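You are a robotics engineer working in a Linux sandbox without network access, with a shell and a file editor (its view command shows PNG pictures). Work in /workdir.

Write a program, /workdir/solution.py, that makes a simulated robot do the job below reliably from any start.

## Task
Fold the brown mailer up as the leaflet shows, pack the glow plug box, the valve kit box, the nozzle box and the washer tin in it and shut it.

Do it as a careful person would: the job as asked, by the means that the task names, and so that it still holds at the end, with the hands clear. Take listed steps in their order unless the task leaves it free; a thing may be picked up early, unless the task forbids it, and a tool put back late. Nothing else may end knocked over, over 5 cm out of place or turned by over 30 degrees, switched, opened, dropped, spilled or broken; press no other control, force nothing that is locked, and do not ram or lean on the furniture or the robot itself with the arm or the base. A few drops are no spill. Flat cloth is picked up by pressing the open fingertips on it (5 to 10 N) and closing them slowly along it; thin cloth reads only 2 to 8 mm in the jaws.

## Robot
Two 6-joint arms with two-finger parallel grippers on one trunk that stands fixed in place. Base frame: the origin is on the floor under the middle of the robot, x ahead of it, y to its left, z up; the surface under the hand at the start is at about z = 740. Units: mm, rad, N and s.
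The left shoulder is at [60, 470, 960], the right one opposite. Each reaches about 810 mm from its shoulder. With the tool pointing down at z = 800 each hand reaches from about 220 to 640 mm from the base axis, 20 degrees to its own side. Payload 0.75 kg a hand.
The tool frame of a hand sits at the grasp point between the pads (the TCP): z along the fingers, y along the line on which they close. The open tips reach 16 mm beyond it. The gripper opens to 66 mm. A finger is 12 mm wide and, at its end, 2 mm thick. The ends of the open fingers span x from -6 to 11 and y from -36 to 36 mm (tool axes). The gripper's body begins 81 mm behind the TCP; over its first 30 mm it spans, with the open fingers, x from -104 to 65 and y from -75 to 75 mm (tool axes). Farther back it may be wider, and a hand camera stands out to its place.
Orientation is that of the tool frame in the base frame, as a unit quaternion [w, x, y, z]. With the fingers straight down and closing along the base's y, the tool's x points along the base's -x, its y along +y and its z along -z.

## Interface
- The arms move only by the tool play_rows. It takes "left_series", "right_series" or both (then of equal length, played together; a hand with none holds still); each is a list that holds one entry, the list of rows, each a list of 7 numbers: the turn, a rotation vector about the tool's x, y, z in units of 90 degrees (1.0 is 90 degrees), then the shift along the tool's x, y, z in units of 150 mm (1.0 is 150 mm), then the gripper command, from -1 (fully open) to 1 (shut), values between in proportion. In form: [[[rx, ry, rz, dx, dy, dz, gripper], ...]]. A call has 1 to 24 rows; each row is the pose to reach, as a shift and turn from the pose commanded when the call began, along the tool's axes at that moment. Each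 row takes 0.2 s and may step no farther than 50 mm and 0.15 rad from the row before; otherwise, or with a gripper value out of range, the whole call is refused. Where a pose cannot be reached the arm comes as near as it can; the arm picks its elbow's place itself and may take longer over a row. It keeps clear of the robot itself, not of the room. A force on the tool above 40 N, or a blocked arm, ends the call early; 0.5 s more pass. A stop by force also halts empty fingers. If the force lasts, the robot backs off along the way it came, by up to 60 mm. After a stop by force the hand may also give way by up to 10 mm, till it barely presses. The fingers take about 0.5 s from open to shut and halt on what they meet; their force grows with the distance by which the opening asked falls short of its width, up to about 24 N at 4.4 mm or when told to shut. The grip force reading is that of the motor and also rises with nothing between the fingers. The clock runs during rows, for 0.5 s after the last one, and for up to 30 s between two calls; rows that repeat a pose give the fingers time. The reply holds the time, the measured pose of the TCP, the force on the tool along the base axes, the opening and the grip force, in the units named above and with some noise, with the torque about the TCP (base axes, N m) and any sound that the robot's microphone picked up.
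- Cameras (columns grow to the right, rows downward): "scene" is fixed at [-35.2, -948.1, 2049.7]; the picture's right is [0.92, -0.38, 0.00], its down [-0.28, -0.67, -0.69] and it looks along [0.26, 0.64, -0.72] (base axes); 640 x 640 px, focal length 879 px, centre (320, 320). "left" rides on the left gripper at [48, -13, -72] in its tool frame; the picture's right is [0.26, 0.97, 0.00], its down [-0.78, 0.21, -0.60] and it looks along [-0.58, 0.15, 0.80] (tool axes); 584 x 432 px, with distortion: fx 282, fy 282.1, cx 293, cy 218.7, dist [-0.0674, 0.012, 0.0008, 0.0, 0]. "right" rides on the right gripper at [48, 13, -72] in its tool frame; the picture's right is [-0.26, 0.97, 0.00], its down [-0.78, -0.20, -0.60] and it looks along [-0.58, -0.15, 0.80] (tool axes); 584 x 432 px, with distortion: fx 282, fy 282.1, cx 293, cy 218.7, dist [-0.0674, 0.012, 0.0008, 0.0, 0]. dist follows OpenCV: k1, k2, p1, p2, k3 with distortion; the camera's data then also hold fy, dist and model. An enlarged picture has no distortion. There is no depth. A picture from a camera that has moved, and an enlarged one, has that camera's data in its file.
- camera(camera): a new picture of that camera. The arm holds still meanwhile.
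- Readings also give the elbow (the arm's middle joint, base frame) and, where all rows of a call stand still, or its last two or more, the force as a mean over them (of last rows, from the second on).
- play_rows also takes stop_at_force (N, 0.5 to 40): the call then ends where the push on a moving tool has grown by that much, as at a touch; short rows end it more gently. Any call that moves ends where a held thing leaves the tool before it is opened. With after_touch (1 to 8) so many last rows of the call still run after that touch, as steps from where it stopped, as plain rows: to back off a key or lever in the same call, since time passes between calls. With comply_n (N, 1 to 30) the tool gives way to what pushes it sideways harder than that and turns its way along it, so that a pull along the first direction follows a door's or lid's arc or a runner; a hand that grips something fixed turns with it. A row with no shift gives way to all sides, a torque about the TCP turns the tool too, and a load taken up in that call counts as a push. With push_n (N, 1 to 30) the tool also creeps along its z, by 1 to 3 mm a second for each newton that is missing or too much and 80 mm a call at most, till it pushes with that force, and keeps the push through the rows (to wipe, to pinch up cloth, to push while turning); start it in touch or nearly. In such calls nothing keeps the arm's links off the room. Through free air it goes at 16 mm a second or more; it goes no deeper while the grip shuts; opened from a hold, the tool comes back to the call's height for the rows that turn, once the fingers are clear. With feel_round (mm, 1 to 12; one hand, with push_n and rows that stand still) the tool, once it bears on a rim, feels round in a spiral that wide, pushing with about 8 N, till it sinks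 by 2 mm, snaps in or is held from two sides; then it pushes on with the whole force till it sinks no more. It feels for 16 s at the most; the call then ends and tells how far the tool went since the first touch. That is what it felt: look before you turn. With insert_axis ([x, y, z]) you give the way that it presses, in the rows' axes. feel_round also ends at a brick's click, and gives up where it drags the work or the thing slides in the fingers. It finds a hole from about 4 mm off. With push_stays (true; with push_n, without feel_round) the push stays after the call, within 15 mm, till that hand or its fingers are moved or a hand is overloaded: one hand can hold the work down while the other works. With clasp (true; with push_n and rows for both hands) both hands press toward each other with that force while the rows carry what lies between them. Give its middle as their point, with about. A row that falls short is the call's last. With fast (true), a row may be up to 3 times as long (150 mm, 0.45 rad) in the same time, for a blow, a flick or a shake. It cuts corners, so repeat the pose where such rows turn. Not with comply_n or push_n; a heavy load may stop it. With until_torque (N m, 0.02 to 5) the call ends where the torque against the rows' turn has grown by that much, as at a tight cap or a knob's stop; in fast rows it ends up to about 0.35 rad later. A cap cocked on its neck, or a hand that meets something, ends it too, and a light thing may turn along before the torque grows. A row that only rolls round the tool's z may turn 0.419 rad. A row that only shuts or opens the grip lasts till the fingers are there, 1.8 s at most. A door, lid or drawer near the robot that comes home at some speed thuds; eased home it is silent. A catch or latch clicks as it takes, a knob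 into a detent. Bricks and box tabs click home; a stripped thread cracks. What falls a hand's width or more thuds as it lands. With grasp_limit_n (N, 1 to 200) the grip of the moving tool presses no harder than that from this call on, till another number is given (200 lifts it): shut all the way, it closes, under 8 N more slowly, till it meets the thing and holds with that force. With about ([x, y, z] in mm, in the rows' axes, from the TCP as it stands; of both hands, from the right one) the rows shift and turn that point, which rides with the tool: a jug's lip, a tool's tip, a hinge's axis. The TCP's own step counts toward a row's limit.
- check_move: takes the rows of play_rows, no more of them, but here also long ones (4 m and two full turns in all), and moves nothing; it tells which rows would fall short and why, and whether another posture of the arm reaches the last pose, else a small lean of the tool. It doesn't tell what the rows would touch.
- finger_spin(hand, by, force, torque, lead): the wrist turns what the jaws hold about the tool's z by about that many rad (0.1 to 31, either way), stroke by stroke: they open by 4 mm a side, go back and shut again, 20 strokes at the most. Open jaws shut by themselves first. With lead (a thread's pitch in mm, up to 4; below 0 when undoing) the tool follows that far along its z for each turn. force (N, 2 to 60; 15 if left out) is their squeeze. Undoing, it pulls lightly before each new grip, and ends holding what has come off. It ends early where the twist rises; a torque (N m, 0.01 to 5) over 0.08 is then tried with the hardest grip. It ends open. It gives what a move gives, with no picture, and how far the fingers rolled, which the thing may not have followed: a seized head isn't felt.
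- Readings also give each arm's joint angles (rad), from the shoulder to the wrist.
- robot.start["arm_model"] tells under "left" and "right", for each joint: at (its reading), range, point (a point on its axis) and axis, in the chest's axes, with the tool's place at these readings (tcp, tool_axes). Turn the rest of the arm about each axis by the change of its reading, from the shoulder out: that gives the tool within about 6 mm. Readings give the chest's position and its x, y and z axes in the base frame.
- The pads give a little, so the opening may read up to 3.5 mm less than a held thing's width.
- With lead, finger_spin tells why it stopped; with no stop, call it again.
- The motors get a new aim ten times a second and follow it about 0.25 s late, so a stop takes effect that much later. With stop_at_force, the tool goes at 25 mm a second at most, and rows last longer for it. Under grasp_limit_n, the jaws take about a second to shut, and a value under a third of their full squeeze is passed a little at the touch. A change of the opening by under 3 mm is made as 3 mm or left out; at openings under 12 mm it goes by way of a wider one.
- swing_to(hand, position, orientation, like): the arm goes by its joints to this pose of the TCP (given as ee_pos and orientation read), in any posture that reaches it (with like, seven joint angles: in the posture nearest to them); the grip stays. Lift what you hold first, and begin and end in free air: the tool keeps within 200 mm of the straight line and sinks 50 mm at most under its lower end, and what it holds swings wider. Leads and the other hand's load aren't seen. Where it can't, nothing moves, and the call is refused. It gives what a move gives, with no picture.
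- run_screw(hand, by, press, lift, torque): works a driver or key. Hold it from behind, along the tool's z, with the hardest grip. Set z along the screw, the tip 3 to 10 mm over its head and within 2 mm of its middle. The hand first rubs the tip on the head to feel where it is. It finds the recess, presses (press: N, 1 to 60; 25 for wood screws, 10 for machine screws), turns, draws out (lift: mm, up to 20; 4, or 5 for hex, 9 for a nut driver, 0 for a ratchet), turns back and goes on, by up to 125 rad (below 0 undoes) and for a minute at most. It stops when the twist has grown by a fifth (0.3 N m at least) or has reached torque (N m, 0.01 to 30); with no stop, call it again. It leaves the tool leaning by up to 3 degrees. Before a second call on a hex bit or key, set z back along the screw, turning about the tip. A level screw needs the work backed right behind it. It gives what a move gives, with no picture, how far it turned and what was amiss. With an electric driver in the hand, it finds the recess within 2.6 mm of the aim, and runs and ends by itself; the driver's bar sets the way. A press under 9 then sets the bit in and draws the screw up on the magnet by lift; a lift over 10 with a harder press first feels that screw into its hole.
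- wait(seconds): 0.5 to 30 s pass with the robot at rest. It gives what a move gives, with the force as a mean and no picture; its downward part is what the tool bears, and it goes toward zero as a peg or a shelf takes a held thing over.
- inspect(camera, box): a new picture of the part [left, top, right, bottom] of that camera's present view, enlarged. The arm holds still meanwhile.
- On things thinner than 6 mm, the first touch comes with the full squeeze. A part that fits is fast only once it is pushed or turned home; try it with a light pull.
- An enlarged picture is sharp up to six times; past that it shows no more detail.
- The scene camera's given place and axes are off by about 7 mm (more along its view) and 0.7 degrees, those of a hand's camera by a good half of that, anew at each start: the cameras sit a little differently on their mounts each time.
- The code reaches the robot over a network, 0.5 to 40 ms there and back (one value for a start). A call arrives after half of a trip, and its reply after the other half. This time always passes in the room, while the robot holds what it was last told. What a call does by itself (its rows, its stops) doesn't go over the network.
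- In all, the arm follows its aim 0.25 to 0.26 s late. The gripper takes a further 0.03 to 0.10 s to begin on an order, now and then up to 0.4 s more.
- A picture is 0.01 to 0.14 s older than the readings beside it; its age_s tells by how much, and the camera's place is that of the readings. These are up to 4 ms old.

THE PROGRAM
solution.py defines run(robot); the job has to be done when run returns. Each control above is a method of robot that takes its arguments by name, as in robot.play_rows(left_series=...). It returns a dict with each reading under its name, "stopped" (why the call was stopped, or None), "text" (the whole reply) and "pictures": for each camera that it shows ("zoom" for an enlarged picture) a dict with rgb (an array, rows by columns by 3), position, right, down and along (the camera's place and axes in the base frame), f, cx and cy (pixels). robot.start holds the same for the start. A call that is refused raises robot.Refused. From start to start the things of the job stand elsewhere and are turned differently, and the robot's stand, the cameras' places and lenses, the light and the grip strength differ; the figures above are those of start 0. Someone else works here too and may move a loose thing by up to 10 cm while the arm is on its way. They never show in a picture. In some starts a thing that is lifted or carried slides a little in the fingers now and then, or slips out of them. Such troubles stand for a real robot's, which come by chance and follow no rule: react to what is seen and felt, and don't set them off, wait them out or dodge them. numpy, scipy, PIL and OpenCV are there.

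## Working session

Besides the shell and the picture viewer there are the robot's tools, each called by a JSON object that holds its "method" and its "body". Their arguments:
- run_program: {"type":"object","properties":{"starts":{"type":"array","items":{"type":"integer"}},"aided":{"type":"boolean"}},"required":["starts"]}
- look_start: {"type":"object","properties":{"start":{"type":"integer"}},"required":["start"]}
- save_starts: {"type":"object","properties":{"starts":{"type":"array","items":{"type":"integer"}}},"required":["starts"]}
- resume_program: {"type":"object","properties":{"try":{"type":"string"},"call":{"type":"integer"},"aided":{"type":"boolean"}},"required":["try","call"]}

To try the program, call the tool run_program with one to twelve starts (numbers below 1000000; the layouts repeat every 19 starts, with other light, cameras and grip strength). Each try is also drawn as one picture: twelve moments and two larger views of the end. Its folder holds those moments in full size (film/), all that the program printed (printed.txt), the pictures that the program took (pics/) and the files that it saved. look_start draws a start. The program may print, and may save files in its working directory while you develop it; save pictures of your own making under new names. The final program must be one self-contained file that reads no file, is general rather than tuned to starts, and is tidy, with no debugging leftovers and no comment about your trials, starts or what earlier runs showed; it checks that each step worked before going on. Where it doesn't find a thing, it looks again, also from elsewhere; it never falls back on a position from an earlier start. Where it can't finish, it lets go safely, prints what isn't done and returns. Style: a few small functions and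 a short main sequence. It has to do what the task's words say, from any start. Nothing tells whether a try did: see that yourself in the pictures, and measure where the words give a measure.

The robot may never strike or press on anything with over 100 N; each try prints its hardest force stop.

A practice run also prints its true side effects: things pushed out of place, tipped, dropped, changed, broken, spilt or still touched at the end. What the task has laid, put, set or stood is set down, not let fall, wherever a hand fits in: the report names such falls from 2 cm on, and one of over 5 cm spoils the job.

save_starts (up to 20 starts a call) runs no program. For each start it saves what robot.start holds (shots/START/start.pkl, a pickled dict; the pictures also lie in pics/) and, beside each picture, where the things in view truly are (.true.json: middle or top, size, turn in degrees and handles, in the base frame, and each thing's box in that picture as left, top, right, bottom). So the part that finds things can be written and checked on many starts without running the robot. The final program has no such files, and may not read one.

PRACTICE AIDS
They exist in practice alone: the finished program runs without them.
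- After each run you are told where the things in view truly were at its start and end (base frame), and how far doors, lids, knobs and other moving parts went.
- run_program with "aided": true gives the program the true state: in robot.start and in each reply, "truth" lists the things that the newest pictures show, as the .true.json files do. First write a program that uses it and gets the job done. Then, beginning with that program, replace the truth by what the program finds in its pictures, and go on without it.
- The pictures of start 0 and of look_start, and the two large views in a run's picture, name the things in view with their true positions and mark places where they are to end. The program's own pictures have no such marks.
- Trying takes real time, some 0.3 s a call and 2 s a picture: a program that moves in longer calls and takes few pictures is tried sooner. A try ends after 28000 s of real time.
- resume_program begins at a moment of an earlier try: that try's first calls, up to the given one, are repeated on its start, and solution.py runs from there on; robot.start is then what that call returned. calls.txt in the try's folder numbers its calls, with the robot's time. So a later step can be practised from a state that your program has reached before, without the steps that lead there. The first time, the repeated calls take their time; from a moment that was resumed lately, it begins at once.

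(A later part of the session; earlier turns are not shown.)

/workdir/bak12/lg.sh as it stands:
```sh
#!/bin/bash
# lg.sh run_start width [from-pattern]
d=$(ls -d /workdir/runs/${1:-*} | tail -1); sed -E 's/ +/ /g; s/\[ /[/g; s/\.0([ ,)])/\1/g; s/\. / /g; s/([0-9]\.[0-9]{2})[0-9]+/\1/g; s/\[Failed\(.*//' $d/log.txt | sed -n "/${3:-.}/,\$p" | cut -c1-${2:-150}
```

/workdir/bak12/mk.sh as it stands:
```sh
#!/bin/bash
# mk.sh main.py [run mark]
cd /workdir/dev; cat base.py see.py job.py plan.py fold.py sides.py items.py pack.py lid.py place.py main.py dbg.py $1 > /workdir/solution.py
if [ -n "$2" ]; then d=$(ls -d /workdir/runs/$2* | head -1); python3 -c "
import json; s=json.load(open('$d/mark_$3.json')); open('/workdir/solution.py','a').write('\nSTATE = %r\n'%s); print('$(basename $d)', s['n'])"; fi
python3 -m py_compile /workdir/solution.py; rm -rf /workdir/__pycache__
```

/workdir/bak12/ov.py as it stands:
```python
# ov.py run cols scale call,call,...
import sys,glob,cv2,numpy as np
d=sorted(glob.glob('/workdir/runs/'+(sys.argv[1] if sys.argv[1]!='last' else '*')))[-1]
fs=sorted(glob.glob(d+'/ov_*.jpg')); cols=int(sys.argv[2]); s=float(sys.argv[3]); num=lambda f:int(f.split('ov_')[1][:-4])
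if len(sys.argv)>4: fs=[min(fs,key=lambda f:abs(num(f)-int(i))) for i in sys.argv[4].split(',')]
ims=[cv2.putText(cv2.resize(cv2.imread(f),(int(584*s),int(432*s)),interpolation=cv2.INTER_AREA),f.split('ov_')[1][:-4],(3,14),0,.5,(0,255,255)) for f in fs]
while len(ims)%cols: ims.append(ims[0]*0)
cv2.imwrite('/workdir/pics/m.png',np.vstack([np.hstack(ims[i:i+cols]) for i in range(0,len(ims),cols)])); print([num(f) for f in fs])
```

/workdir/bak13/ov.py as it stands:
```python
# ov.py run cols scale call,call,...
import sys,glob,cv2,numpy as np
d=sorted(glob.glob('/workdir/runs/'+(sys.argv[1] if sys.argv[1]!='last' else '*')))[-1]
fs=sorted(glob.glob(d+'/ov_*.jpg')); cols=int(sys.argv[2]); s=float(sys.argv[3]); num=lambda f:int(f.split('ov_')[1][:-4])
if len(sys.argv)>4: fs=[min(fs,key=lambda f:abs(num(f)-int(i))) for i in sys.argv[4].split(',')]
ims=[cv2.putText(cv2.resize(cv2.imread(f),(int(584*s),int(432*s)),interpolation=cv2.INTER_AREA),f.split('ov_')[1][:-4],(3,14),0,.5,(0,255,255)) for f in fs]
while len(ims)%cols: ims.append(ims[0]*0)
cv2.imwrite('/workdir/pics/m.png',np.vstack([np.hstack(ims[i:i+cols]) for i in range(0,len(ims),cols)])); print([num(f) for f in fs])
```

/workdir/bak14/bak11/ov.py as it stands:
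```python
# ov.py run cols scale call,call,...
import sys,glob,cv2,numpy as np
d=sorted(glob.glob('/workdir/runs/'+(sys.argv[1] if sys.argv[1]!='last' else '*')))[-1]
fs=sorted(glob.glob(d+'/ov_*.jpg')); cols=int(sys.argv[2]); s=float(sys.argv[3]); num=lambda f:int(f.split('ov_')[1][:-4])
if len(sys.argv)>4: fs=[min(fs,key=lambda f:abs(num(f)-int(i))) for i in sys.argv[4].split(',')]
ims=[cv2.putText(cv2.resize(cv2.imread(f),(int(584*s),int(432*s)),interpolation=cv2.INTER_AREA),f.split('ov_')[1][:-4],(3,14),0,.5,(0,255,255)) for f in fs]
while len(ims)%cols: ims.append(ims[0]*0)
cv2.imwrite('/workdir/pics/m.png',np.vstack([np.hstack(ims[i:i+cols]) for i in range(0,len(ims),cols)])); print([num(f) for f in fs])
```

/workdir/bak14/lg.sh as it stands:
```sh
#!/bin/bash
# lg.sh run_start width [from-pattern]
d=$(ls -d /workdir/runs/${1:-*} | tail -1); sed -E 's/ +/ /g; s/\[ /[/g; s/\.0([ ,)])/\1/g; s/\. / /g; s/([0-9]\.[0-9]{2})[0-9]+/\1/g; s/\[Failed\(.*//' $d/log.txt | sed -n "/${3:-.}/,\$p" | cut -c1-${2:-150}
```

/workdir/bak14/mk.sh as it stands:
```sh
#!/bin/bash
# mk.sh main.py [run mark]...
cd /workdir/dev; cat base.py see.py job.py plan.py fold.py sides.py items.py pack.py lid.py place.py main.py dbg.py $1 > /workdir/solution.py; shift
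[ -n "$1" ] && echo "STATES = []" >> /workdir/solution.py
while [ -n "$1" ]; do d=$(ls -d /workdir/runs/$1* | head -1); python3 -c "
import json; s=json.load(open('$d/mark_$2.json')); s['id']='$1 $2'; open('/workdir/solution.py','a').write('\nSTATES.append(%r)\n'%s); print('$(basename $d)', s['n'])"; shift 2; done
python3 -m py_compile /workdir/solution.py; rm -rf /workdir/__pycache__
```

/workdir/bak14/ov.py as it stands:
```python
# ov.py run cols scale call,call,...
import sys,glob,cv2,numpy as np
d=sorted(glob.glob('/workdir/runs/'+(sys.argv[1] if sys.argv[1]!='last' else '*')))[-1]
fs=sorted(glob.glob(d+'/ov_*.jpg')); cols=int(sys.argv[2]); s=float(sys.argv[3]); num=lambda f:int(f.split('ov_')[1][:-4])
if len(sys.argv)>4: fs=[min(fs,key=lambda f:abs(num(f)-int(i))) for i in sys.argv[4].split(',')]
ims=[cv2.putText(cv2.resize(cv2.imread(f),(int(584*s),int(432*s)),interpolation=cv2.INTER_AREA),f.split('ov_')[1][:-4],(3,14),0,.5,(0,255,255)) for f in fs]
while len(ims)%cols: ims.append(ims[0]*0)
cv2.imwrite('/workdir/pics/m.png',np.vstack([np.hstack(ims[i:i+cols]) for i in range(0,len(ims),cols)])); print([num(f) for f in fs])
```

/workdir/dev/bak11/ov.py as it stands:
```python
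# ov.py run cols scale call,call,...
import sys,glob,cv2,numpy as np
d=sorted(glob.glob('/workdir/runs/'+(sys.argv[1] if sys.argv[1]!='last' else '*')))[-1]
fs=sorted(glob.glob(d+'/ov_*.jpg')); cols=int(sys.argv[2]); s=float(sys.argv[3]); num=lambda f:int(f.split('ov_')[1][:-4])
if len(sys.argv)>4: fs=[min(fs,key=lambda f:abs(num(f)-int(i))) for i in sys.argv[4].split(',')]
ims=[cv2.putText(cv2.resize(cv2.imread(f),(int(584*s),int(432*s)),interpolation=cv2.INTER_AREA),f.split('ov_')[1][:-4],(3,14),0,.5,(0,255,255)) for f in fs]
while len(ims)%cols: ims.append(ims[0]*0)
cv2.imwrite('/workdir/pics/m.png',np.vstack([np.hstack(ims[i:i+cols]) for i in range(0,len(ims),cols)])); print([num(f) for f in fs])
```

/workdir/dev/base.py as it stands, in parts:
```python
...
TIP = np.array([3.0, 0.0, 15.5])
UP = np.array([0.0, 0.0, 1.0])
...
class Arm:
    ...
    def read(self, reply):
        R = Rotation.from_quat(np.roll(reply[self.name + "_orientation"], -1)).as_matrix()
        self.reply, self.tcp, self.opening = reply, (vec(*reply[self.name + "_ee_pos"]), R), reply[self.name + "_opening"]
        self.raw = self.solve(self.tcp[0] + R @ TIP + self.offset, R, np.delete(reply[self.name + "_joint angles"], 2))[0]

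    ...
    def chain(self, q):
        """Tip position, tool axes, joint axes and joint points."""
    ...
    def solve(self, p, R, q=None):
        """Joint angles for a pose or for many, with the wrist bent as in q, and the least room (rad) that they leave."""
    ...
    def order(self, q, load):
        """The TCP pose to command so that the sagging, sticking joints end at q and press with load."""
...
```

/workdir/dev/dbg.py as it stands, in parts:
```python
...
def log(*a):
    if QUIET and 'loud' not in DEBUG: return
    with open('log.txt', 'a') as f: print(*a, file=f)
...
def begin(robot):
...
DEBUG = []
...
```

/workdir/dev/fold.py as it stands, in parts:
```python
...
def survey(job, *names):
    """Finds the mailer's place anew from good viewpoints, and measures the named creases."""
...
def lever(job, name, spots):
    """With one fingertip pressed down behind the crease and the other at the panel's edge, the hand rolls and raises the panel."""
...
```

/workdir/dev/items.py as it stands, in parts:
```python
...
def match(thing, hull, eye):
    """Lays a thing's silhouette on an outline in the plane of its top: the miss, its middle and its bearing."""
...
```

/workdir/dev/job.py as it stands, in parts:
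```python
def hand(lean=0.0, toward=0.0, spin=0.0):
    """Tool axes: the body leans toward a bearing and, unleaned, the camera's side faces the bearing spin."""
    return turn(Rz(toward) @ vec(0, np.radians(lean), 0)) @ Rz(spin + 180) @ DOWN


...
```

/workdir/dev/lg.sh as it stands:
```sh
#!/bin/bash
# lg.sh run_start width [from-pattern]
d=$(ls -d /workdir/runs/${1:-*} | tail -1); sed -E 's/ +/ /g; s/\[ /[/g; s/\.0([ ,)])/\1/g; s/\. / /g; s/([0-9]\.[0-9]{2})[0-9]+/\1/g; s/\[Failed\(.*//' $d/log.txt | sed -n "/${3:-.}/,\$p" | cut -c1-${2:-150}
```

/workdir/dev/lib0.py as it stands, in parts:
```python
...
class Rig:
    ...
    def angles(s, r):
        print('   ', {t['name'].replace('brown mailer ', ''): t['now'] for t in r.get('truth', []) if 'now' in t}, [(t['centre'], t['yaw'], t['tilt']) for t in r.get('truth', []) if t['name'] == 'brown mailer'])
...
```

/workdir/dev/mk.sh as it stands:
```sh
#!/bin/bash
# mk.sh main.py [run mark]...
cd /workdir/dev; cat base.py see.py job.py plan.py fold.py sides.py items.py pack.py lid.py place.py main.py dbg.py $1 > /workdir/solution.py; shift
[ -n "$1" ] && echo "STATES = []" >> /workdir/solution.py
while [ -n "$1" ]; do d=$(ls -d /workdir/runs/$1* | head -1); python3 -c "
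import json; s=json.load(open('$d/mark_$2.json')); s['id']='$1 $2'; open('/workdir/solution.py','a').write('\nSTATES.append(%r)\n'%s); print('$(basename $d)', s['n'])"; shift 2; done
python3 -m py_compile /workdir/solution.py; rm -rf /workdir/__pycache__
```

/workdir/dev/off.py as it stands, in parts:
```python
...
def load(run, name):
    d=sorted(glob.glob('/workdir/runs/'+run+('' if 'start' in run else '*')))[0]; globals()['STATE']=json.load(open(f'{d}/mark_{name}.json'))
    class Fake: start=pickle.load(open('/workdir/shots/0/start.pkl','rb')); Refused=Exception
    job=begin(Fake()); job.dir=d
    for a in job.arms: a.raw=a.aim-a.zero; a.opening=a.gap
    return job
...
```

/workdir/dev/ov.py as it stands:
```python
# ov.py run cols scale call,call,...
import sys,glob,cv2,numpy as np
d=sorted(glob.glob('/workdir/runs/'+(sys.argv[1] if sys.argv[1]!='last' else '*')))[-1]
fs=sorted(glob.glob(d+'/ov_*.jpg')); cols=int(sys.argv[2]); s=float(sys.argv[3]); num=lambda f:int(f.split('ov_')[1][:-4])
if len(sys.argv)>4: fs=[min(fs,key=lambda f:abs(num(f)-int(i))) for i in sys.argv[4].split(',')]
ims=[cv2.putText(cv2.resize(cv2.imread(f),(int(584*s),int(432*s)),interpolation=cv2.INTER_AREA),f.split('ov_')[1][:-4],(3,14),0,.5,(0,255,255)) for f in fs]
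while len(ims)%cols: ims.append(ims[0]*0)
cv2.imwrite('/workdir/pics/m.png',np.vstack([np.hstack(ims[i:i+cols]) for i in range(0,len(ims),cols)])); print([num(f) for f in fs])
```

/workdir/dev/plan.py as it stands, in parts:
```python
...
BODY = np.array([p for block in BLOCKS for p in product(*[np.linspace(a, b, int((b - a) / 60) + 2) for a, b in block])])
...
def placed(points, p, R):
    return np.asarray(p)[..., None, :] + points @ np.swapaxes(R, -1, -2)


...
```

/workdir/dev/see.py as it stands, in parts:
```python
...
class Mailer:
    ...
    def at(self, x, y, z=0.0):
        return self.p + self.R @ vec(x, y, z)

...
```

```bash
cd /workdir/dev; cat > m21.py <<'EOF'
def run(robot):
    job = begin(robot); DEBUG[:] = ['shut!', 'set!', 'peak']
    job.mailer.angles['front'] = lever(job, 'front', (-40, 40)); survey(job, 'front')
EOF
./mk.sh m21.py 096_start53 s1 096_start59 s1
```

```text
096_start53 68
096_start59 109
```

{"method": "resume_program", "body": {"try": "096_start53", "call": 68, "aided": true}}

```text
start 53: the program ran to its end; ended at 124 s after 15 calls; force stops 0; side effects: none; picture: runs/097_start53/film.png
truly, at the start (base frame, mm): brown mailer middle [375.0, 359.0, 741.0], turned -67.0 degrees; glow plug box middle [571.0, 43.0, 762.0], turned -77.0 degrees; brown mailer inside top [379.0, 360.0, 743.0], turned -67.0 degrees; valve kit box middle [502.0, 61.0, 761.0], turned -77.0 degrees; nozzle box middle [387.0, 49.0, 762.0], turned -83.0 degrees; washer tin middle [450.0, -21.0, 761.0], turned -80.0 degrees; brown mailer back wall middle [451.0, 392.0, 741.0], turned to -0.0 degrees (shut 90.0, open 0.0); brown mailer lid middle [526.0, 424.0, 741.0], turned to -0.0 degrees (shut 90.0, open 0.0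); brown mailer left back ear middle [405.0, 495.0, 741.0], turned to 0.0 degrees (shut 90.0, open 0.0); brown mailer left lid wing middle [486.0, 519.0, 741.0], turned to 0.0 degrees (shut 90.0, open 0.0); brown mailer left outer wall middle [326.0, 471.0, 741.0], turned to -0.0 degrees (shut 90.0, open 0.0); brown mailer right back ear middle [495.0, 287.0, 741.0], turned to 0.0 degrees (shut 90.0, open 0.0); brown mailer right lid wing middle [568.0, 329.0, 741.0], turned to 0.0 degrees (shut 90.0, open 0.0); brown mailer front wall middle [299.0, 326.0, 741.0], turned to 0.0 degrees (shut 90.0, open 0.0); brown mailer right outer wall middle [424.0, 246.0, 741.0], turned to -0.0 degrees (shut 90.0, open 0.0); brown mailer left wall top middle [314.0, 501.0, 741.0], turned to 0.0 degrees (shut 90.0, open 0.0)
truly, at the end (base frame, mm): brown mailer middle [377.0, 352.0, 742.0], turned -67.0 degrees; glow plug box middle [571.0, 43.0, 762.0], turned -77.0 degrees; brown mailer inside top [381.0, 353.0, 743.0], turned -67.0 degrees; valve kit box middle [502.0, 61.0, 761.0], turned -77.0 degrees; nozzle box middle [387.0, 49.0, 762.0], turned -83.0 degrees; washer tin middle [450.0, -21.0, 761.0], turned -80.0 degrees; brown mailer front wall middle [301.0, 319.0, 742.0], turned to 0.2 degrees (shut 90.0, open 0.0); brown mailer right front ear middle [346.0, 215.0, 742.0], turned to 0.0 degrees (shut 90.0, open 0.0); brown mailer left front ear middle [257.0, 425.0, 742.0], turned to 0.0 degrees (shut 90.0, open 0.0); brown mailer right outer wall middle [425.0, 239.0, 742.0], turned to 0.1 degrees (shut 90.0, open 0.0); brown mailer left outer wall middle [329.0, 464.0, 742.0], turned to 0.0 degrees (shut 90.0, open 0.0); brown mailer right wall top middle [437.0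, 209.0, 742.0], turned to 0.0 degrees (shut 90.0, open 0.0); brown mailer back wall middle [453.0, 384.0, 742.0], turned to -0.0 degrees (shut 90.0, open 0.0); brown mailer left wall top middle [317.0, 494.0, 742.0], turned to -0.0 degrees (shut 90.0, open 0.0); brown mailer right inner wall middle [449.0, 180.0, 742.0], turned to 0.0 degrees (shut 90.0, open 0.0); brown mailer left back ear middle [409.0, 485.0, 753.0], turned to 28.1 degrees (shut 90.0, open 0.0)
truly, parts that move: brown mailer back wall turns from 90 (shut) to 0 (open) degrees: -0 at the start, -0 to 0.2 on the way, -0 at the end; brown mailer lid turns from 90 (shut) to 0 (open) degrees: -0 at the start, -0 to 0.2 on the way, 0.2 at the end; brown mailer left back ear turns from 90 (shut) to 0 (open) degrees: 0 at the start, 0 to 28.1 on the way, 28.1 at the end; brown mailer left lid wing turns from 90 (shut) to 0 (open) degrees: 0 at the start, 0 to 0.1 on the way, 0.1 at the end; brown mailer left outer wall turns from 90 (shut) to 0 (open) degrees: -0 at the start, -0 to 0.1 on the way, 0 at the end; brown mailer right back ear turns from 90 (shut) to 0 (open) degrees: 0 at the start, 0 to 0 on the way, 0 at the end; brown mailer right lid wing turns from 90 (shut) to 0 (open) degrees: 0 at the start, 0 to 0 on the way, 0 at the end; brown mailer front wall turns from 90 (shut) to 0 (open) degrees: 0 at the start, 0 to 0.3 on the way, 0.2 at the end
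```

```bash
cd /workdir/dev; ./lg.sh '*' 200; ls $(ls -d ../runs/* | tail -1)/pics | grep png; cat pm.py
```

```text
state 096_start53 s1
 #69 LBE=28 x=375 y=351 z=742 yaw=23 nox=387 noy=49 noz=762 vax=502 vay=61 vaz=761 glx=571 gly=43 glz=762 wax=450 way=-21 waz=761
choose 1 [50, 40, 90, 0, 0]
@69
go [0 0.] 0 21
look 0.97 63 [-0.1 -5.3 2.4] 0.2
shut 112 tips [-52.7 -40.2 3 ] [-112.4 -39.9 1.9] err [-0.6 -0.1 0.1] F [-3.8 1.9 18.4] T [2 -4.9 -0.7] op 59.7 7.9
edge 59.7 0.4
set 114.7 tips [-51.3 -41 2.7] [-117.1 -40.4 0.1] err [-4.8 -0.7 -0.2] F [-7.4 5 22.8] T [0.2 -6.2 -0.6] op 65.9 0.8
shut 115.9 tips [-51.1 -40.9 2.9] [-112 -40.4 0.7] err [-2.2 -0.7 -0.1] F [-5.2 2.8 26.4] T [2.6 -8.3 1 ] op 61 0.1
peak 119.7 tips [-50.3 -40.4 3.5] [-108.7 -40.2 31.7] err [-3.1 -0.3 0.6] F [2.3 -3.4 2.1] T [0.2 -0.1 -0.4] op 64.8 0.1
@81
go [0 0.] 0 9
look 0.98 249 [2.3 1.5 -1.2] 0.2
gauge front 0 1.5 0.2
084_left.png
085_right.png
088_left.png
092_left.png
095_left.png
097_left.png
102_left.png
import sys,glob,cv2,numpy as np
d=sorted(glob.glob('/workdir/runs/'+(sys.argv[1] if sys.argv[1]!='last' else '')+'*'))[-1]
fs=sorted(glob.glob(d+'/pics/*.png')); cols=int(sys.argv[2]); s=float(sys.argv[3])
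if len(sys.argv)>4: fs=[fs[int(i)] for i in sys.argv[4].split(',')] if sys.argv[4][-1].isdigit() else [f for f in fs if sys.argv[4] in f]
ims=[cv2.putText(cv2.resize(cv2.imread(f),(int(584*s),int((584 if 'zoom' in fs[0] else 432)*s)),interpolation=cv2.INTER_AREA),f.split('/')[-1][:-4],(3,14),0,.5,(0,255,255)) for f in fs]
while len(ims)%cols: ims.append(ims[0]*0)
cv2.imwrite('/workdir/pics/m.png',np.vstack([np.hstack(ims[i:i+cols]) for i in range(0,len(ims),cols)])); print(len(fs))
```

```bash
cd /workdir/dev; cat > t2.py <<'EOF'
import glob,re,collections
S=collections.defaultdict(list)
for f in sorted(glob.glob('/workdir/runs/09[56]*/log.txt')):
    last=collections.defaultdict(float); e=None
    for l in open(f):
        if l.startswith('edge'): e=l.split()[1:]
        m=re.match(r'gauge (.*) (-?\d+) \S+ (\S+)$',l)
        if m:
            if e and last[m[1]]<10: S[m[1]].append(float(e[1]))
            last[m[1]]=float(m[3].replace('None','0')); e=None
for k,v in S.items(): print(k, *v)
EOF
python3 t2.py
```

```text
front 0.4 -0.8 1.0 0.4 0.8 -0.4 -0.6 0.8 1.8 -8.6 -9.0 -9.4 -9.4 -2.3 -9.0 0.3 0.5 -0.2 -1.5 0.8 0.4 -0.3 0.0 0.2 0.5 -0.3 -0.2 0.3 0.6 0.7 -0.1 0.5 0.7 -0.0 0.4 0.9 -0.5 0.3 1.1 1.1 0.8 0.7 -0.1 0.4 0.5 0.0 0.2 0.4 -0.1 -1.3 0.3 -0.4 -0.0 0.0 0.1 0.3
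back earL 1.2 -0.4 0.7 1.1 -0.3 0.1 0.0 0.2 0.9 0.0 1.4 0.2 0.6 0.5 0.5 0.4 0.5 1.1 -0.1 -0.1
innerL -0.2 0.6 -0.7 0.0 -0.9 -1.1 -0.8 -1.0 -0.3 0.2 -0.2 -0.3 -1.3 -1.0 -1.7 -1.8 -0.1 -1.1
innerR -0.5 -1.1 -1.5 -0.9 -0.7 -0.9 -0.6 -1.2 -1.0 -0.1 -0.1 -0.0 -0.8
```

```bash
cd /workdir/dev; ./lg.sh 096_start64* 190 "mark s2 " | grep -v "^go\|^@\|^way\|^there" | head -34; echo; ./lg.sh 096_start58* 170 "mark s5 " | grep -v "^go\|^@\|^way\|^there" | head -22
```

```text
== mark s2 88 158.3
here [445 226.5 740 ] 39 inf [] 
choose 0.32 [34, 0, 0, -1]
look 0.89 147 [0.1 -2 0.3] -0.3
 #94 x=452 y=237 z=746 tilt=2
 #95 FW=52 y=234 z=741 tilt=0
gripped 2.6
 #96 x=424 y=209 yaw=19
 #97 x=414 y=202 yaw=10
 #99 FW=37
look 0.93 232 [8.1 0.1 -0.7] 1.2
gauge front 36 0.5 37.4
here [417.4 197.8 740 ] 10 0.74 [1.2 0.3] 
choose 1.25 [30, -75, 0]
look 0.9 165 [-0.9 2.8 1 ] -0.1
thread 2.96 [(1.1, 28, -150, -145), (0.9, 40, -150, -159), (0.4, 40, -170, -175), (0.1, 40, -170, -175), (0, 40, -170, -175), (0, 40, -170, -175), (0, 40, -170, -175), (0, 40, -170, -175), (
thread 3.34 [(1.2, 14, 171, -130), (0.9, 28, -170, -160), (0.4, 40, -170, -175), (0.1, 40, -170, -175), (0, 40, -170, -175), (0, 40, -170, -175), (0, 40, -170, -175), (0, 40, -170, -175), (0
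look 0.94 112 [1.3 -2.9 -1.4] 0.0
 #113 ROW=2 FW=80 RBE=2 x=465 y=197 z=751 yaw=-4 tilt=5
 #115 BW=2 ROW=-1 FW=45 z=745 tilt=1
 #116 L=2
look 0.08 12 [1.5 -0.4 0.2] 0.2
look 0.8 159 [51.5 -10.9 1.8] -13.9
gauge front 43 0.6 45.3
thread 2.35 [(1.1, 40, -176, -175), (0.7, 40, -176, -175), (0.1, 50, -176, -175), (0, 50, -176, -175), (0, 50, -176, -175), (0, 50, -176, -175), (0, 50, -176, -175), (0, 50, -176, -175), (0,
thread 2.13 [(0.8, 39, -156, -176), (0.7, 39, -156, -176), (0.2, 49, -156, -175), (0, 49, -156, -160), (0, 49, -156, -160), (0, 49, -156, -160), (0, 49, -156, -160), (0, 49, -156, -160), (0,
look 0.42 108 [4.2 -3.2 -0.8] -0.7
 #122 BW=0 ROW=2 RWT=8 FW=72 RIW=5 x=509 y=176 z=779 yaw=-17 tilt=15
 #123 x=513
 #124 BW=3 RWT=4 FW=45 z=768 tilt=11
look 0.05 11 [0.8 -1.7 -1.3] 0.2
look 0.48 96 [52.6 -12.1 -2 ] -14.6
gauge front 35 1 45.3
look 0.12 24 [2.4 0.2 -1.9] 0.1

== mark s5 226 561.2
here [394.9 121 740 ] 14 inf [1.1 0.8] 
choose 0.11 [34, 0, 0, -1]
look 0.88 36 [1.3 0.6 -1.5] 0.3
 #237 FW=79
gripped 1.8
 #238 x=396 yaw=-11
 #239 x=423 yaw=-36
look 0.7 150 [2.3 -3 0.5] -0.1
look 0.7 151 [2.3 -3.1 0.5] -0.0
here [445.1 117.1 740 ] -36 2.28 [0.6 0.6 0.4 0.4 2.8 0 1.1 1.4] 
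choose 0.63 [42, -105, 0]
look 0.82 161 [1.8 2.3 -0 ] 1.2
 TXT 251 670.5 ["right hand out of reach, approached as far as the arm can: row 6 (row 6: the arm would meet the robot's body; short by 15 mm and 0.03 rad)"] None
FAILED the right hand was stopped (out of reach)
 TXT 253 672.3 ["right hand out of reach, approached as far as the arm can: row 1 (row 1: the arm would meet the robot's body; short by 19 mm and 0.01 rad)"] None
 TXT 254 673 ["right hand out of reach, approached as far as the arm can: row 1 (row 1: the arm would meet the robot's body; short by 19 mm and 0 rad)"] None
 TXT 255 673.7 ["right hand out of reach, approached as far as the arm can: row 1 (row 1: the arm would meet the robot's body; short by 17 mm and 0 rad)"] None
look 0.74 197 [-4 3 -1.3] -0.8
look 0.74 196 [-4.1 3 -1.1] -0.8
gauge front 77 0.5 78.1
gauge back 82 4 80.9
```

```bash
cd /workdir/dev; ./lg.sh 096_start58* 150 "TXT 255" | grep -v "^go\|^@\|^way\|^there\|^look\|^gauge" | head -12; ls ../runs/096_start58/mark_24*; cat > t1.py <<'EOF'
exec(open('/workdir/dev/off.py').read())
job=load('096_start58',sys.argv[1]); arm=job.right; m=job.mailer; print(m.p,m.bearing)
p,R=m.at(0,-187,6),m.R@hand(42,-105,-105); q=arm.solve(p,R)[0]
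for f in (0,20,27):
    pc,Rc=arm.order(q,-f*UP); qc=arm.solve(pc+Rc@TIP+arm.offset,Rc)[0]; t,_,_,pts=arm.chain(qc); B=placed(BODY,t,Rc)-arm.offset
    print(f,pc,qc,'\n  ',*(pts-arm.offset)[[2,4]], 'low', *B[np.argsort(np.maximum(B[:,0]-185,B[:,2]-800))[:3]])
print(arm.offset, arm.zero*1000)
EOF
python3 t1.py $(ls ../runs/096_start58/mark_24* | tail -1 | sed 's/.*mark_//; s/.json//')
```

```text
 TXT 255 673.7 ["right hand out of reach, approached as far as the arm can: row 1 (row 1: the arm would meet the robot's body; short by 17 mm and 0 ra
here [444.9 119.8 740 ] -36 2.80 [0.6 1.3 0.4 0.5 3.3 0 1.2 1.4] 
choose 0.64 [42, -105, 0]
 TXT 270 743.4 ["right hand out of reach, approached as far as the arm can: row 5 (row 5: the arm would meet the robot's body; short by 5 mm and 0.01 
FAILED the right hand was stopped (out of reach)
 TXT 272 745.3 ["right hand out of reach, approached as far as the arm can: row 1 (row 1: the arm would meet the robot's body; short by 19 mm and 0.01
 TXT 273 746 ["right hand out of reach, approached as far as the arm can: row 1 (row 1: the arm would meet the robot's body; short by 18 mm and 0 rad)
 TXT 274 746.7 ["right hand out of reach, approached as far as the arm can: row 1 (row 1: the arm would meet the robot's body; short by 18 mm and 0 ra
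here [446.8 119.5 740 ] -35 2.54 [0.6 1.4 0.4 0.4 3 0 1.3 1.4] 
choose 0.58 [42, -120, 0]
 TXT 286 800.9 ["right hand out of reach, approached as far as the arm can: row 4 (row 4: the arm would meet the robot's body; short by 5 mm and 0.01 
FAILED the right hand was stopped (out of reach)
../runs/096_start58/mark_242.json
../runs/096_start58/mark_244.json
../runs/096_start58/mark_246.json
[445.1 117.1 740. ] -36.16890232775196
0 [284.5 -15.4 777.5] [ 1.2  0.6  2.  -2.   0.4  2.3] 
   [ 130.4 -262.9 1173.5] [ 182.3 -110.7  920.1] low [188.3 -75.4 797.9] [184.6  -7.5 812.6] [199.1 -65.4 782.9]
20 [275.9 -28.5 751.7] [ 1.2  0.6  2.  -2.   0.3  2.3] 
   [ 133.  -255.4 1165.1] [ 180.3 -116.4  903.5] low [177.6 -18.9 790.7] [180.9 -87.4 779.4] [190.9 -78.2 763.5]
27 [273.2 -32.1 745.8] [ 1.2  0.6  2.  -2.   0.3  2.3] 
   [ 133.5 -254.  1163.4] [ 179.7 -118.2  899.9] low [175.4 -22.1 786.1] [178.6 -90.7 775.6] [188.4 -81.7 759.4]
[43.  -3.7  0. ] [ 0.1 -9.7 13.7 53.2 29.  74. ]
```

```bash
cd /workdir/dev; ./lg.sh 096_start61* 130 "mark s8 " | grep -v "^go\|^way\|^there" | head -44; echo; ./lg.sh 096_start69* 130 "mark s2 " | grep -v "^go\|^@\|^way\|^there\|^look\|^thread\|^edge" | head -70
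```

```text
== mark s8 554 1403.8
here [393.7 175.5 740 ] 170 0.14 [0.6 0.4] 
choose 0.64 [33, -3, 45, 1]
@554
look 0.54 71 [1.9 -1.3 -0.7] 0.1
gripped 2.0
 #560 RLW=15 x=345 y=164 yaw=145
 #561 RLW=22 x=281 y=189 yaw=105
 #562 RLW=58 y=196 yaw=102
 #564 RLW=16
choose 0.41 [15, 0, 1]
@565
look 0.08 27 [1.1 2 0.4] 0.1
FAILED the mailer is not where it was
@568
@572
@575
look 0.14 16 [-1 1.7 -0.1] -0.1
look 0.21 46 [93.7 -23.5 -0.6] -9.8
gauge lid 22 4 -0.1
gauge wingL 113 1.6 91.1
gauge wingR 83 6 15.7
@577
look 0.14 43 [-4.8 1.1 0 ] -0.3
look 0.37 64 [108 -31.2 -0.2] -11.2
gauge lid 36 0.9 -0.1
gauge wingL 103 6 91.1
gauge wingR 77 6 15.7
@579
look 0.26 72 [-2.9 -0.1 0.1] -0.3
look 0.05 14 [118.5 -32.4 0 ] -1.3
gauge lid 0 0.8 -0.1
gauge wingL 93 5.9 91.1
gauge wingR 69 4 15.7
@581
look 0.25 37 [-1.7 -0.2 -0.1] -0.1
look 0.54 236 [105.9 -4.3 1.7] -64.3
gauge lid 0 0.6 -0.1
gauge wingL 99 6 91.1
gauge wingR 52 4 15.7
here [288.6 200.3 740 ] 105 inf [] 
@584
choose 0 [34, 0, 0, -1]
@587

== mark s2 88 161.6
here [482 337.7 740 ] -60 inf [] 
choose 1.51 [34, 30, 30, 1]
 #96 x=485 y=328 z=744
 #97 FW=52 y=331 z=741 yaw=-61
gripped 2.6
 #98 x=467 y=305 yaw=-49
 #99 x=452 y=276 yaw=-36
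 #101 FW=37
gauge front 35 0.5 36.9
here [453.9 270.4 740 ] -37 0.14 [0.6 0.3] 
choose 0.64 [42, -105, 0]
 #117 FW=74 ROW=2 RWT=6 RIW=6 x=482 y=250 z=777 yaw=-46 tilt=14 noy=8 vax=476 vay=-23 glx=533 gly=-64 wax=398 way=-80
 #118 gly=-66
 #119 FW=40 ROW=-1 RWT=0 RIW=0 x=486 z=742 tilt=0
gauge front 39 0.7 39.8
 #128 RFE=-6 FW=141 LFE=-6 noy=6 vay=-26 gly=-68 way=-82
 #129 RFE=-24 FW=147 LFE=-24
 #130 RFE=-10 FW=87 LFE=-10
gauge front 86 0.4 87.4
== mark s3 134 302.6
here [488.3 248.2 740 ] -47 inf [] 
choose 0.14 [34, 0, 0, -1]
gripped 1.9
 #146 x=458 y=264 yaw=-31
 #147 x=413 y=283 yaw=-1
 #148 x=409 yaw=3
here [410 282.2 740 ] 3 1.09 [1.5 1.6] 
choose 1.52 [30, -105, 0]
choose 1.98 [18, -3, -31, 1]
 #165 LBE=57
 #166 LBE=68
gripped 1.9
 #167 BW=34 LBE=62
 #168 BW=74 LBE=49
 #169 BW=85 LBE=45
 #171 BW=39 LBE=42
gauge back 40 4 39.3
gauge back 39 1 39.3
== mark s4 176 396.9
here [409.6 283.6 740 ] 3 inf [] 
choose 0.31 [34, 0, 0, -1]
 #187 FW=84
gripped 1.9
 #188 x=386 y=262 yaw=-30 nox=360 noy=-1 vax=472 vay=-29 glx=530 gly=-70 wax=395 way=-88
here [387.3 259.5 740 ] -31 2.89 [0.7 0.9 0.8 3.4] 
choose 0.72 [44, -4, -90, 0, 0]
 #203 LIW=12
gauge innerL 8 1.4 11.7
choose 0.92 [44, -4, -90, 0, 0]
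 #214 LIW=23
 #215 LIW=17
gauge innerL 9 1.4 16.8
choose 0.72 [44, -4, -90, 0, 0]
 #225 LIW=30
 #226 LIW=21 y=259
gauge innerL 21 2.2 21.2
gauge innerL 13 1.9 21.2
choose 0.78 [44, -4, -90, 0, 0]
 #238 LWT=2 LIW=34
 #239 LWT=1 LIW=26
gauge innerL 32 1.3 25.9
choose 0.83 [30, -60, 0]
 #252 BW=34
 #253 L=6 BW=85
 #254 L=10 BW=92 LLW=3 x=352 y=272 yaw=-20
 #256 L=1 BW=47
gauge back 46 0.8 47.1
 #264 ROW=2 L=5 BW=108 x=344 y=275 z=749 yaw=-17 tilt=3
 #265 L=9 BW=96 LLW=9 LOW=-2 x=320 y=282 z=742 yaw=-11 tilt=0
```

```bash
cd /workdir/dev; ./lg.sh 096_start61* 130 "mark s7 " | grep -v "^go\|^way\|^there\|^@\|^thread\|^edge\|^look" | sed '/mark s8/q' | cut -c1-100 | tail -50 | paste - - | expand -t 75
```

```text
gauge innerR 0 2.1 -0.1                                                    gauge innerR 2 1.7 -0.1
choose 1.64 [50, -4, -90, 0, 8]                                             #479 RIW=15
gauge innerR 15 2 14.9                                                     gauge innerR 15 1.4 14.9
choose 1.66 [50, -4, -90, 0, 8]                                             #486 LIW=91
 #493 RIW=28                                                                #494 LWT=89 RIW=20
gauge innerR 19 1.2 20.3                                                    #501 RBE=89
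 #502 RBE=160                                                               #504 RBE=92
gauge back earR 92 0.9 91.6                                                 #511 RFE=110
 #512 FW=90 RFE=161                                                         #514 RFE=93
gauge front earR 91 6 92.7                                                 gauge front earR 91 1.7 92.7
choose 0 [37, -8, -8, 1]                                                    #523 RIW=46 RWT=8 ROW=5
 #524 RIW=52 RWT=10 ROW=7                                                  gripped 2.0
 #525 LWT=95 LIW=85 RIW=48 ROW=38 x=384 z=744 tilt=2                        #526 RIW=30 RWT=4 ROW=85
 #527 ROW=90                                                                #529 RWT=2 ROW=46
choose 0.94 [-11, -20, 0, 1]                                                #534 ROW=55
 #535 RIW=9 RWT=-1 ROW=63 tilt=0                                           gripped 2.4
 #536 RIW=13 RWT=29 ROW=56 z=741                                            #537 RIW=8 RWT=84 ROW=37
 #538 RIW=11 RWT=63 ROW=55                                                  #539 RWT=58 ROW=59
 #541 RIW=20 RWT=43 ROW=44                                                 choose 0.4 [-15, 6, -1]
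 #546 RIW=61 RWT=98 ROW=90                                                  #547 RIW=71 RWT=90 RBE=95
stroke 90.6 90.1 71.1 tab 67 3.4 ears 95 95 1388.4 tips [-17.6 -98.5 32.1] [-17.8 -75.1 26.3] err [-                                                   TXT 548 1390.5 ['stopped in row 6 (left hand): the held thing left the tool; the commanded pose is 
 #548 RFE=89 RIW=92 RWT=75 RBE=89                                           TXT 550 1395.6 ['heard: click, click'] None
 #550 RIW=100 RWT=80 y=172                                                 stroke 90.4 80.5 99.9 tab 86.5 1.6 ears 90 90 1395.6 tips [-14.2 -98.5 25.9] [-14.3 -85 22.4] err [0
stroke 90.4 82.3 98.1 tab 86.5 1.4 ears 90 90 1400 tips [-13.9 -98.6 27.9] [-14.1 -85.7 24.6] err [1                                                   #553 RIW=97
free 89.6 82.5 96.8 tab 85.3 1.5 ears 90 90 1402.6 tips [-15.5 -110.2 32.8] [-15.7 -71.1 22.3] err [                                                  == mark s8 554 1403.8
```

```bash
cd /workdir/dev; ls ../runs/096_start61/ov_5[3-5]*; python3 ov.py 096_start61 2 0.9 $(ls ../runs/096_start61/ov_5[3-5]* | tail -2 | sed 's/.*ov_//; s/.jpg//' | paste -sd,)
```

```text
../runs/096_start61/ov_532.jpg
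../runs/096_start61/ov_544.jpg
../runs/096_start61/ov_556.jpg
[544, 556]
```

View /workdir/pics/m.png

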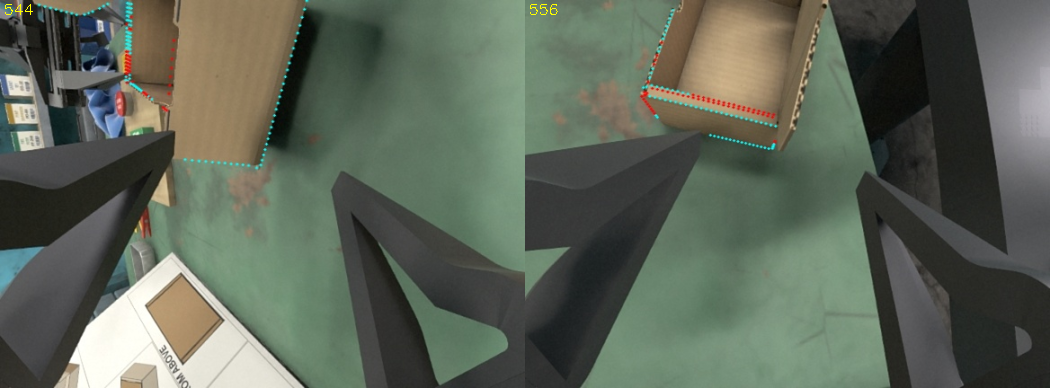

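```bash
cd /workdir/dev; grep -c "left the tool" ../runs/09[56]*/log.txt | grep -v ":0" | tr '\n' ' '; for f in $(grep -l "left the tool" ../runs/0[89]*/log.txt); do echo; echo -n "$(echo $f | cut -d/ -f3): "; grep -E "left the tool|== mark|gauge wing" $f | sed -E 's/.*TXT ([0-9]+).*/SLIP\1/; s/== mark (s[0-9]+).*/\1/; s/gauge //' | tr '\n' ' '; done; grep -h "left the tool" ../runs/096_start61/log.txt | cut -c1-400
```

```text
../runs/095_start35/log.txt:2 ../runs/095_start37/log.txt:1 ../runs/095_start40/log.txt:2 ../runs/095_start44/log.txt:1 ../runs/095_start47/log.txt:2 ../runs/095_start51/log.txt:3 ../runs/096_start55/log.txt:2 ../runs/096_start60/log.txt:2 ../runs/096_start61/log.txt:2 ../runs/096_start68/log.txt:4 
082_start0: == mark flap 702 None SLIP712 == mark shut 734 None 
083_start0: == mark flap 684 None SLIP694 == mark shut 717 None 
086_start15: == mark cal 33 33.7 s1 SLIP69 s2 s3 
087_start20: s0 s1 s2 s3 SLIP343 SLIP396 
087_start21: s0 s1 s2 s3 SLIP316 SLIP318 
093_start22: SLIP336 
094_start22: SLIP663 SLIP666 == mark t 678 1645.0 
095_start35: s0 s1 s2 s3 s4 s5 wingL 93 0.7 92.8 s6 SLIP433 s7 wingR 90 1.4 92.5 s8 s9 s10 SLIP637 s11 
095_start37: s0 s1 s2 s3 s4 s5 wingL 94 1.3 92.8 s6 s7 wingR 94 0.6 92.3 s8 s9 s10 SLIP584 s11 
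095_start40: s0 s1 s2 s3 s4 SLIP299 SLIP355 s5 wingL 91 0.9 91.0 s6 s7 wingR 95 0.8 92.8 s8 s9 s10 wingL 103 5.9 90.7 wingR 93 0.6 92.7 wingL 103 6.0 90.7 wingL 100 6.0 90.7 wingL 98 1.6 90.7 wingL 98 6.0 90.7 wingR 95 0.9 92.7 wingL 101 6.0 90.7 wingL 98 6.0 90.7 wingL 97 1.1 90.7 
095_start44: s0 s1 s2 s3 s4 SLIP294 s5 wingL 91 0.8 90.8 s6 s7 wingR 96 0.9 94.6 s8 s9 wingL 89 0.8 90.5 wingR 90 1.8 94.5 wingL 89 0.8 90.5 wingR 95 0.6 94.5 s10 s11 
095_start47: s0 s1 s2 s3 s4 SLIP248 s5 wingL 95 1.1 93.9 s6 s7 wingR 96 1.7 93.1 wingR 90 0.8 93.1 s8 s9 s10 SLIP601 s11 
095_start51: s0 s1 s2 s3 s4 SLIP307 SLIP362 SLIP416 
096_start55: s0 s1 s2 s3 s4 s5 SLIP294 s6 wingL 90 0.8 91.4 s7 SLIP448 s8 wingR 94 0.9 92.3 s9 s10 s11 s12 
096_start60: s0 s1 s2 s3 s4 s5 s6 wingL 89 0.7 89.2 s7 SLIP519 s8 wingR 95 0.7 94.5 s9 s10 SLIP632 s11 s12 
096_start61: s0 s1 s2 s3 s4 s5 SLIP377 s6 wingL 91 0.6 91.5 s7 SLIP548 s8 wingL 113 1.6 91.1 wingR 83 6.0 15.7 wingL 103 6.0 91.1 wingR 77 6.0 15.7 wingL 93 5.9 91.1 wingR 69 4 15.7 wingL 99 6.0 91.1 wingR 52 4 15.7 wingL 96 6.0 91.5 wingR 56 6.0 15.7 wingL 91 1.3 91.5 wingR 16 1.1 15.7 
096_start68: s0 s1 s2 s3 s4 s5 SLIP292 s6 SLIP315 wingL 75 0.9 73.3 wingL 85 0.7 85.2 wingL 86 0.8 85.2 s7 wingL 84 1.6 85.1 wingL 86 1.1 85.1 SLIP453 s8 SLIP476 wingR 99 0.8 97.4 s9 s10 s11 s12   TXT 377 942.9 ['stopped in row 7 (left hand): the held thing left the tool; the commanded pose is now the measured one'] stopped in row 7 (left hand): the held thing left the tool; the commanded pose is now the measured one
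  TXT 548 1390.5 ['stopped in row 6 (left hand): the held thing left the tool; the commanded pose is now the measured one'] stopped in row 6 (left hand): the held thing left the tool; the commanded pose is now the measured one
```

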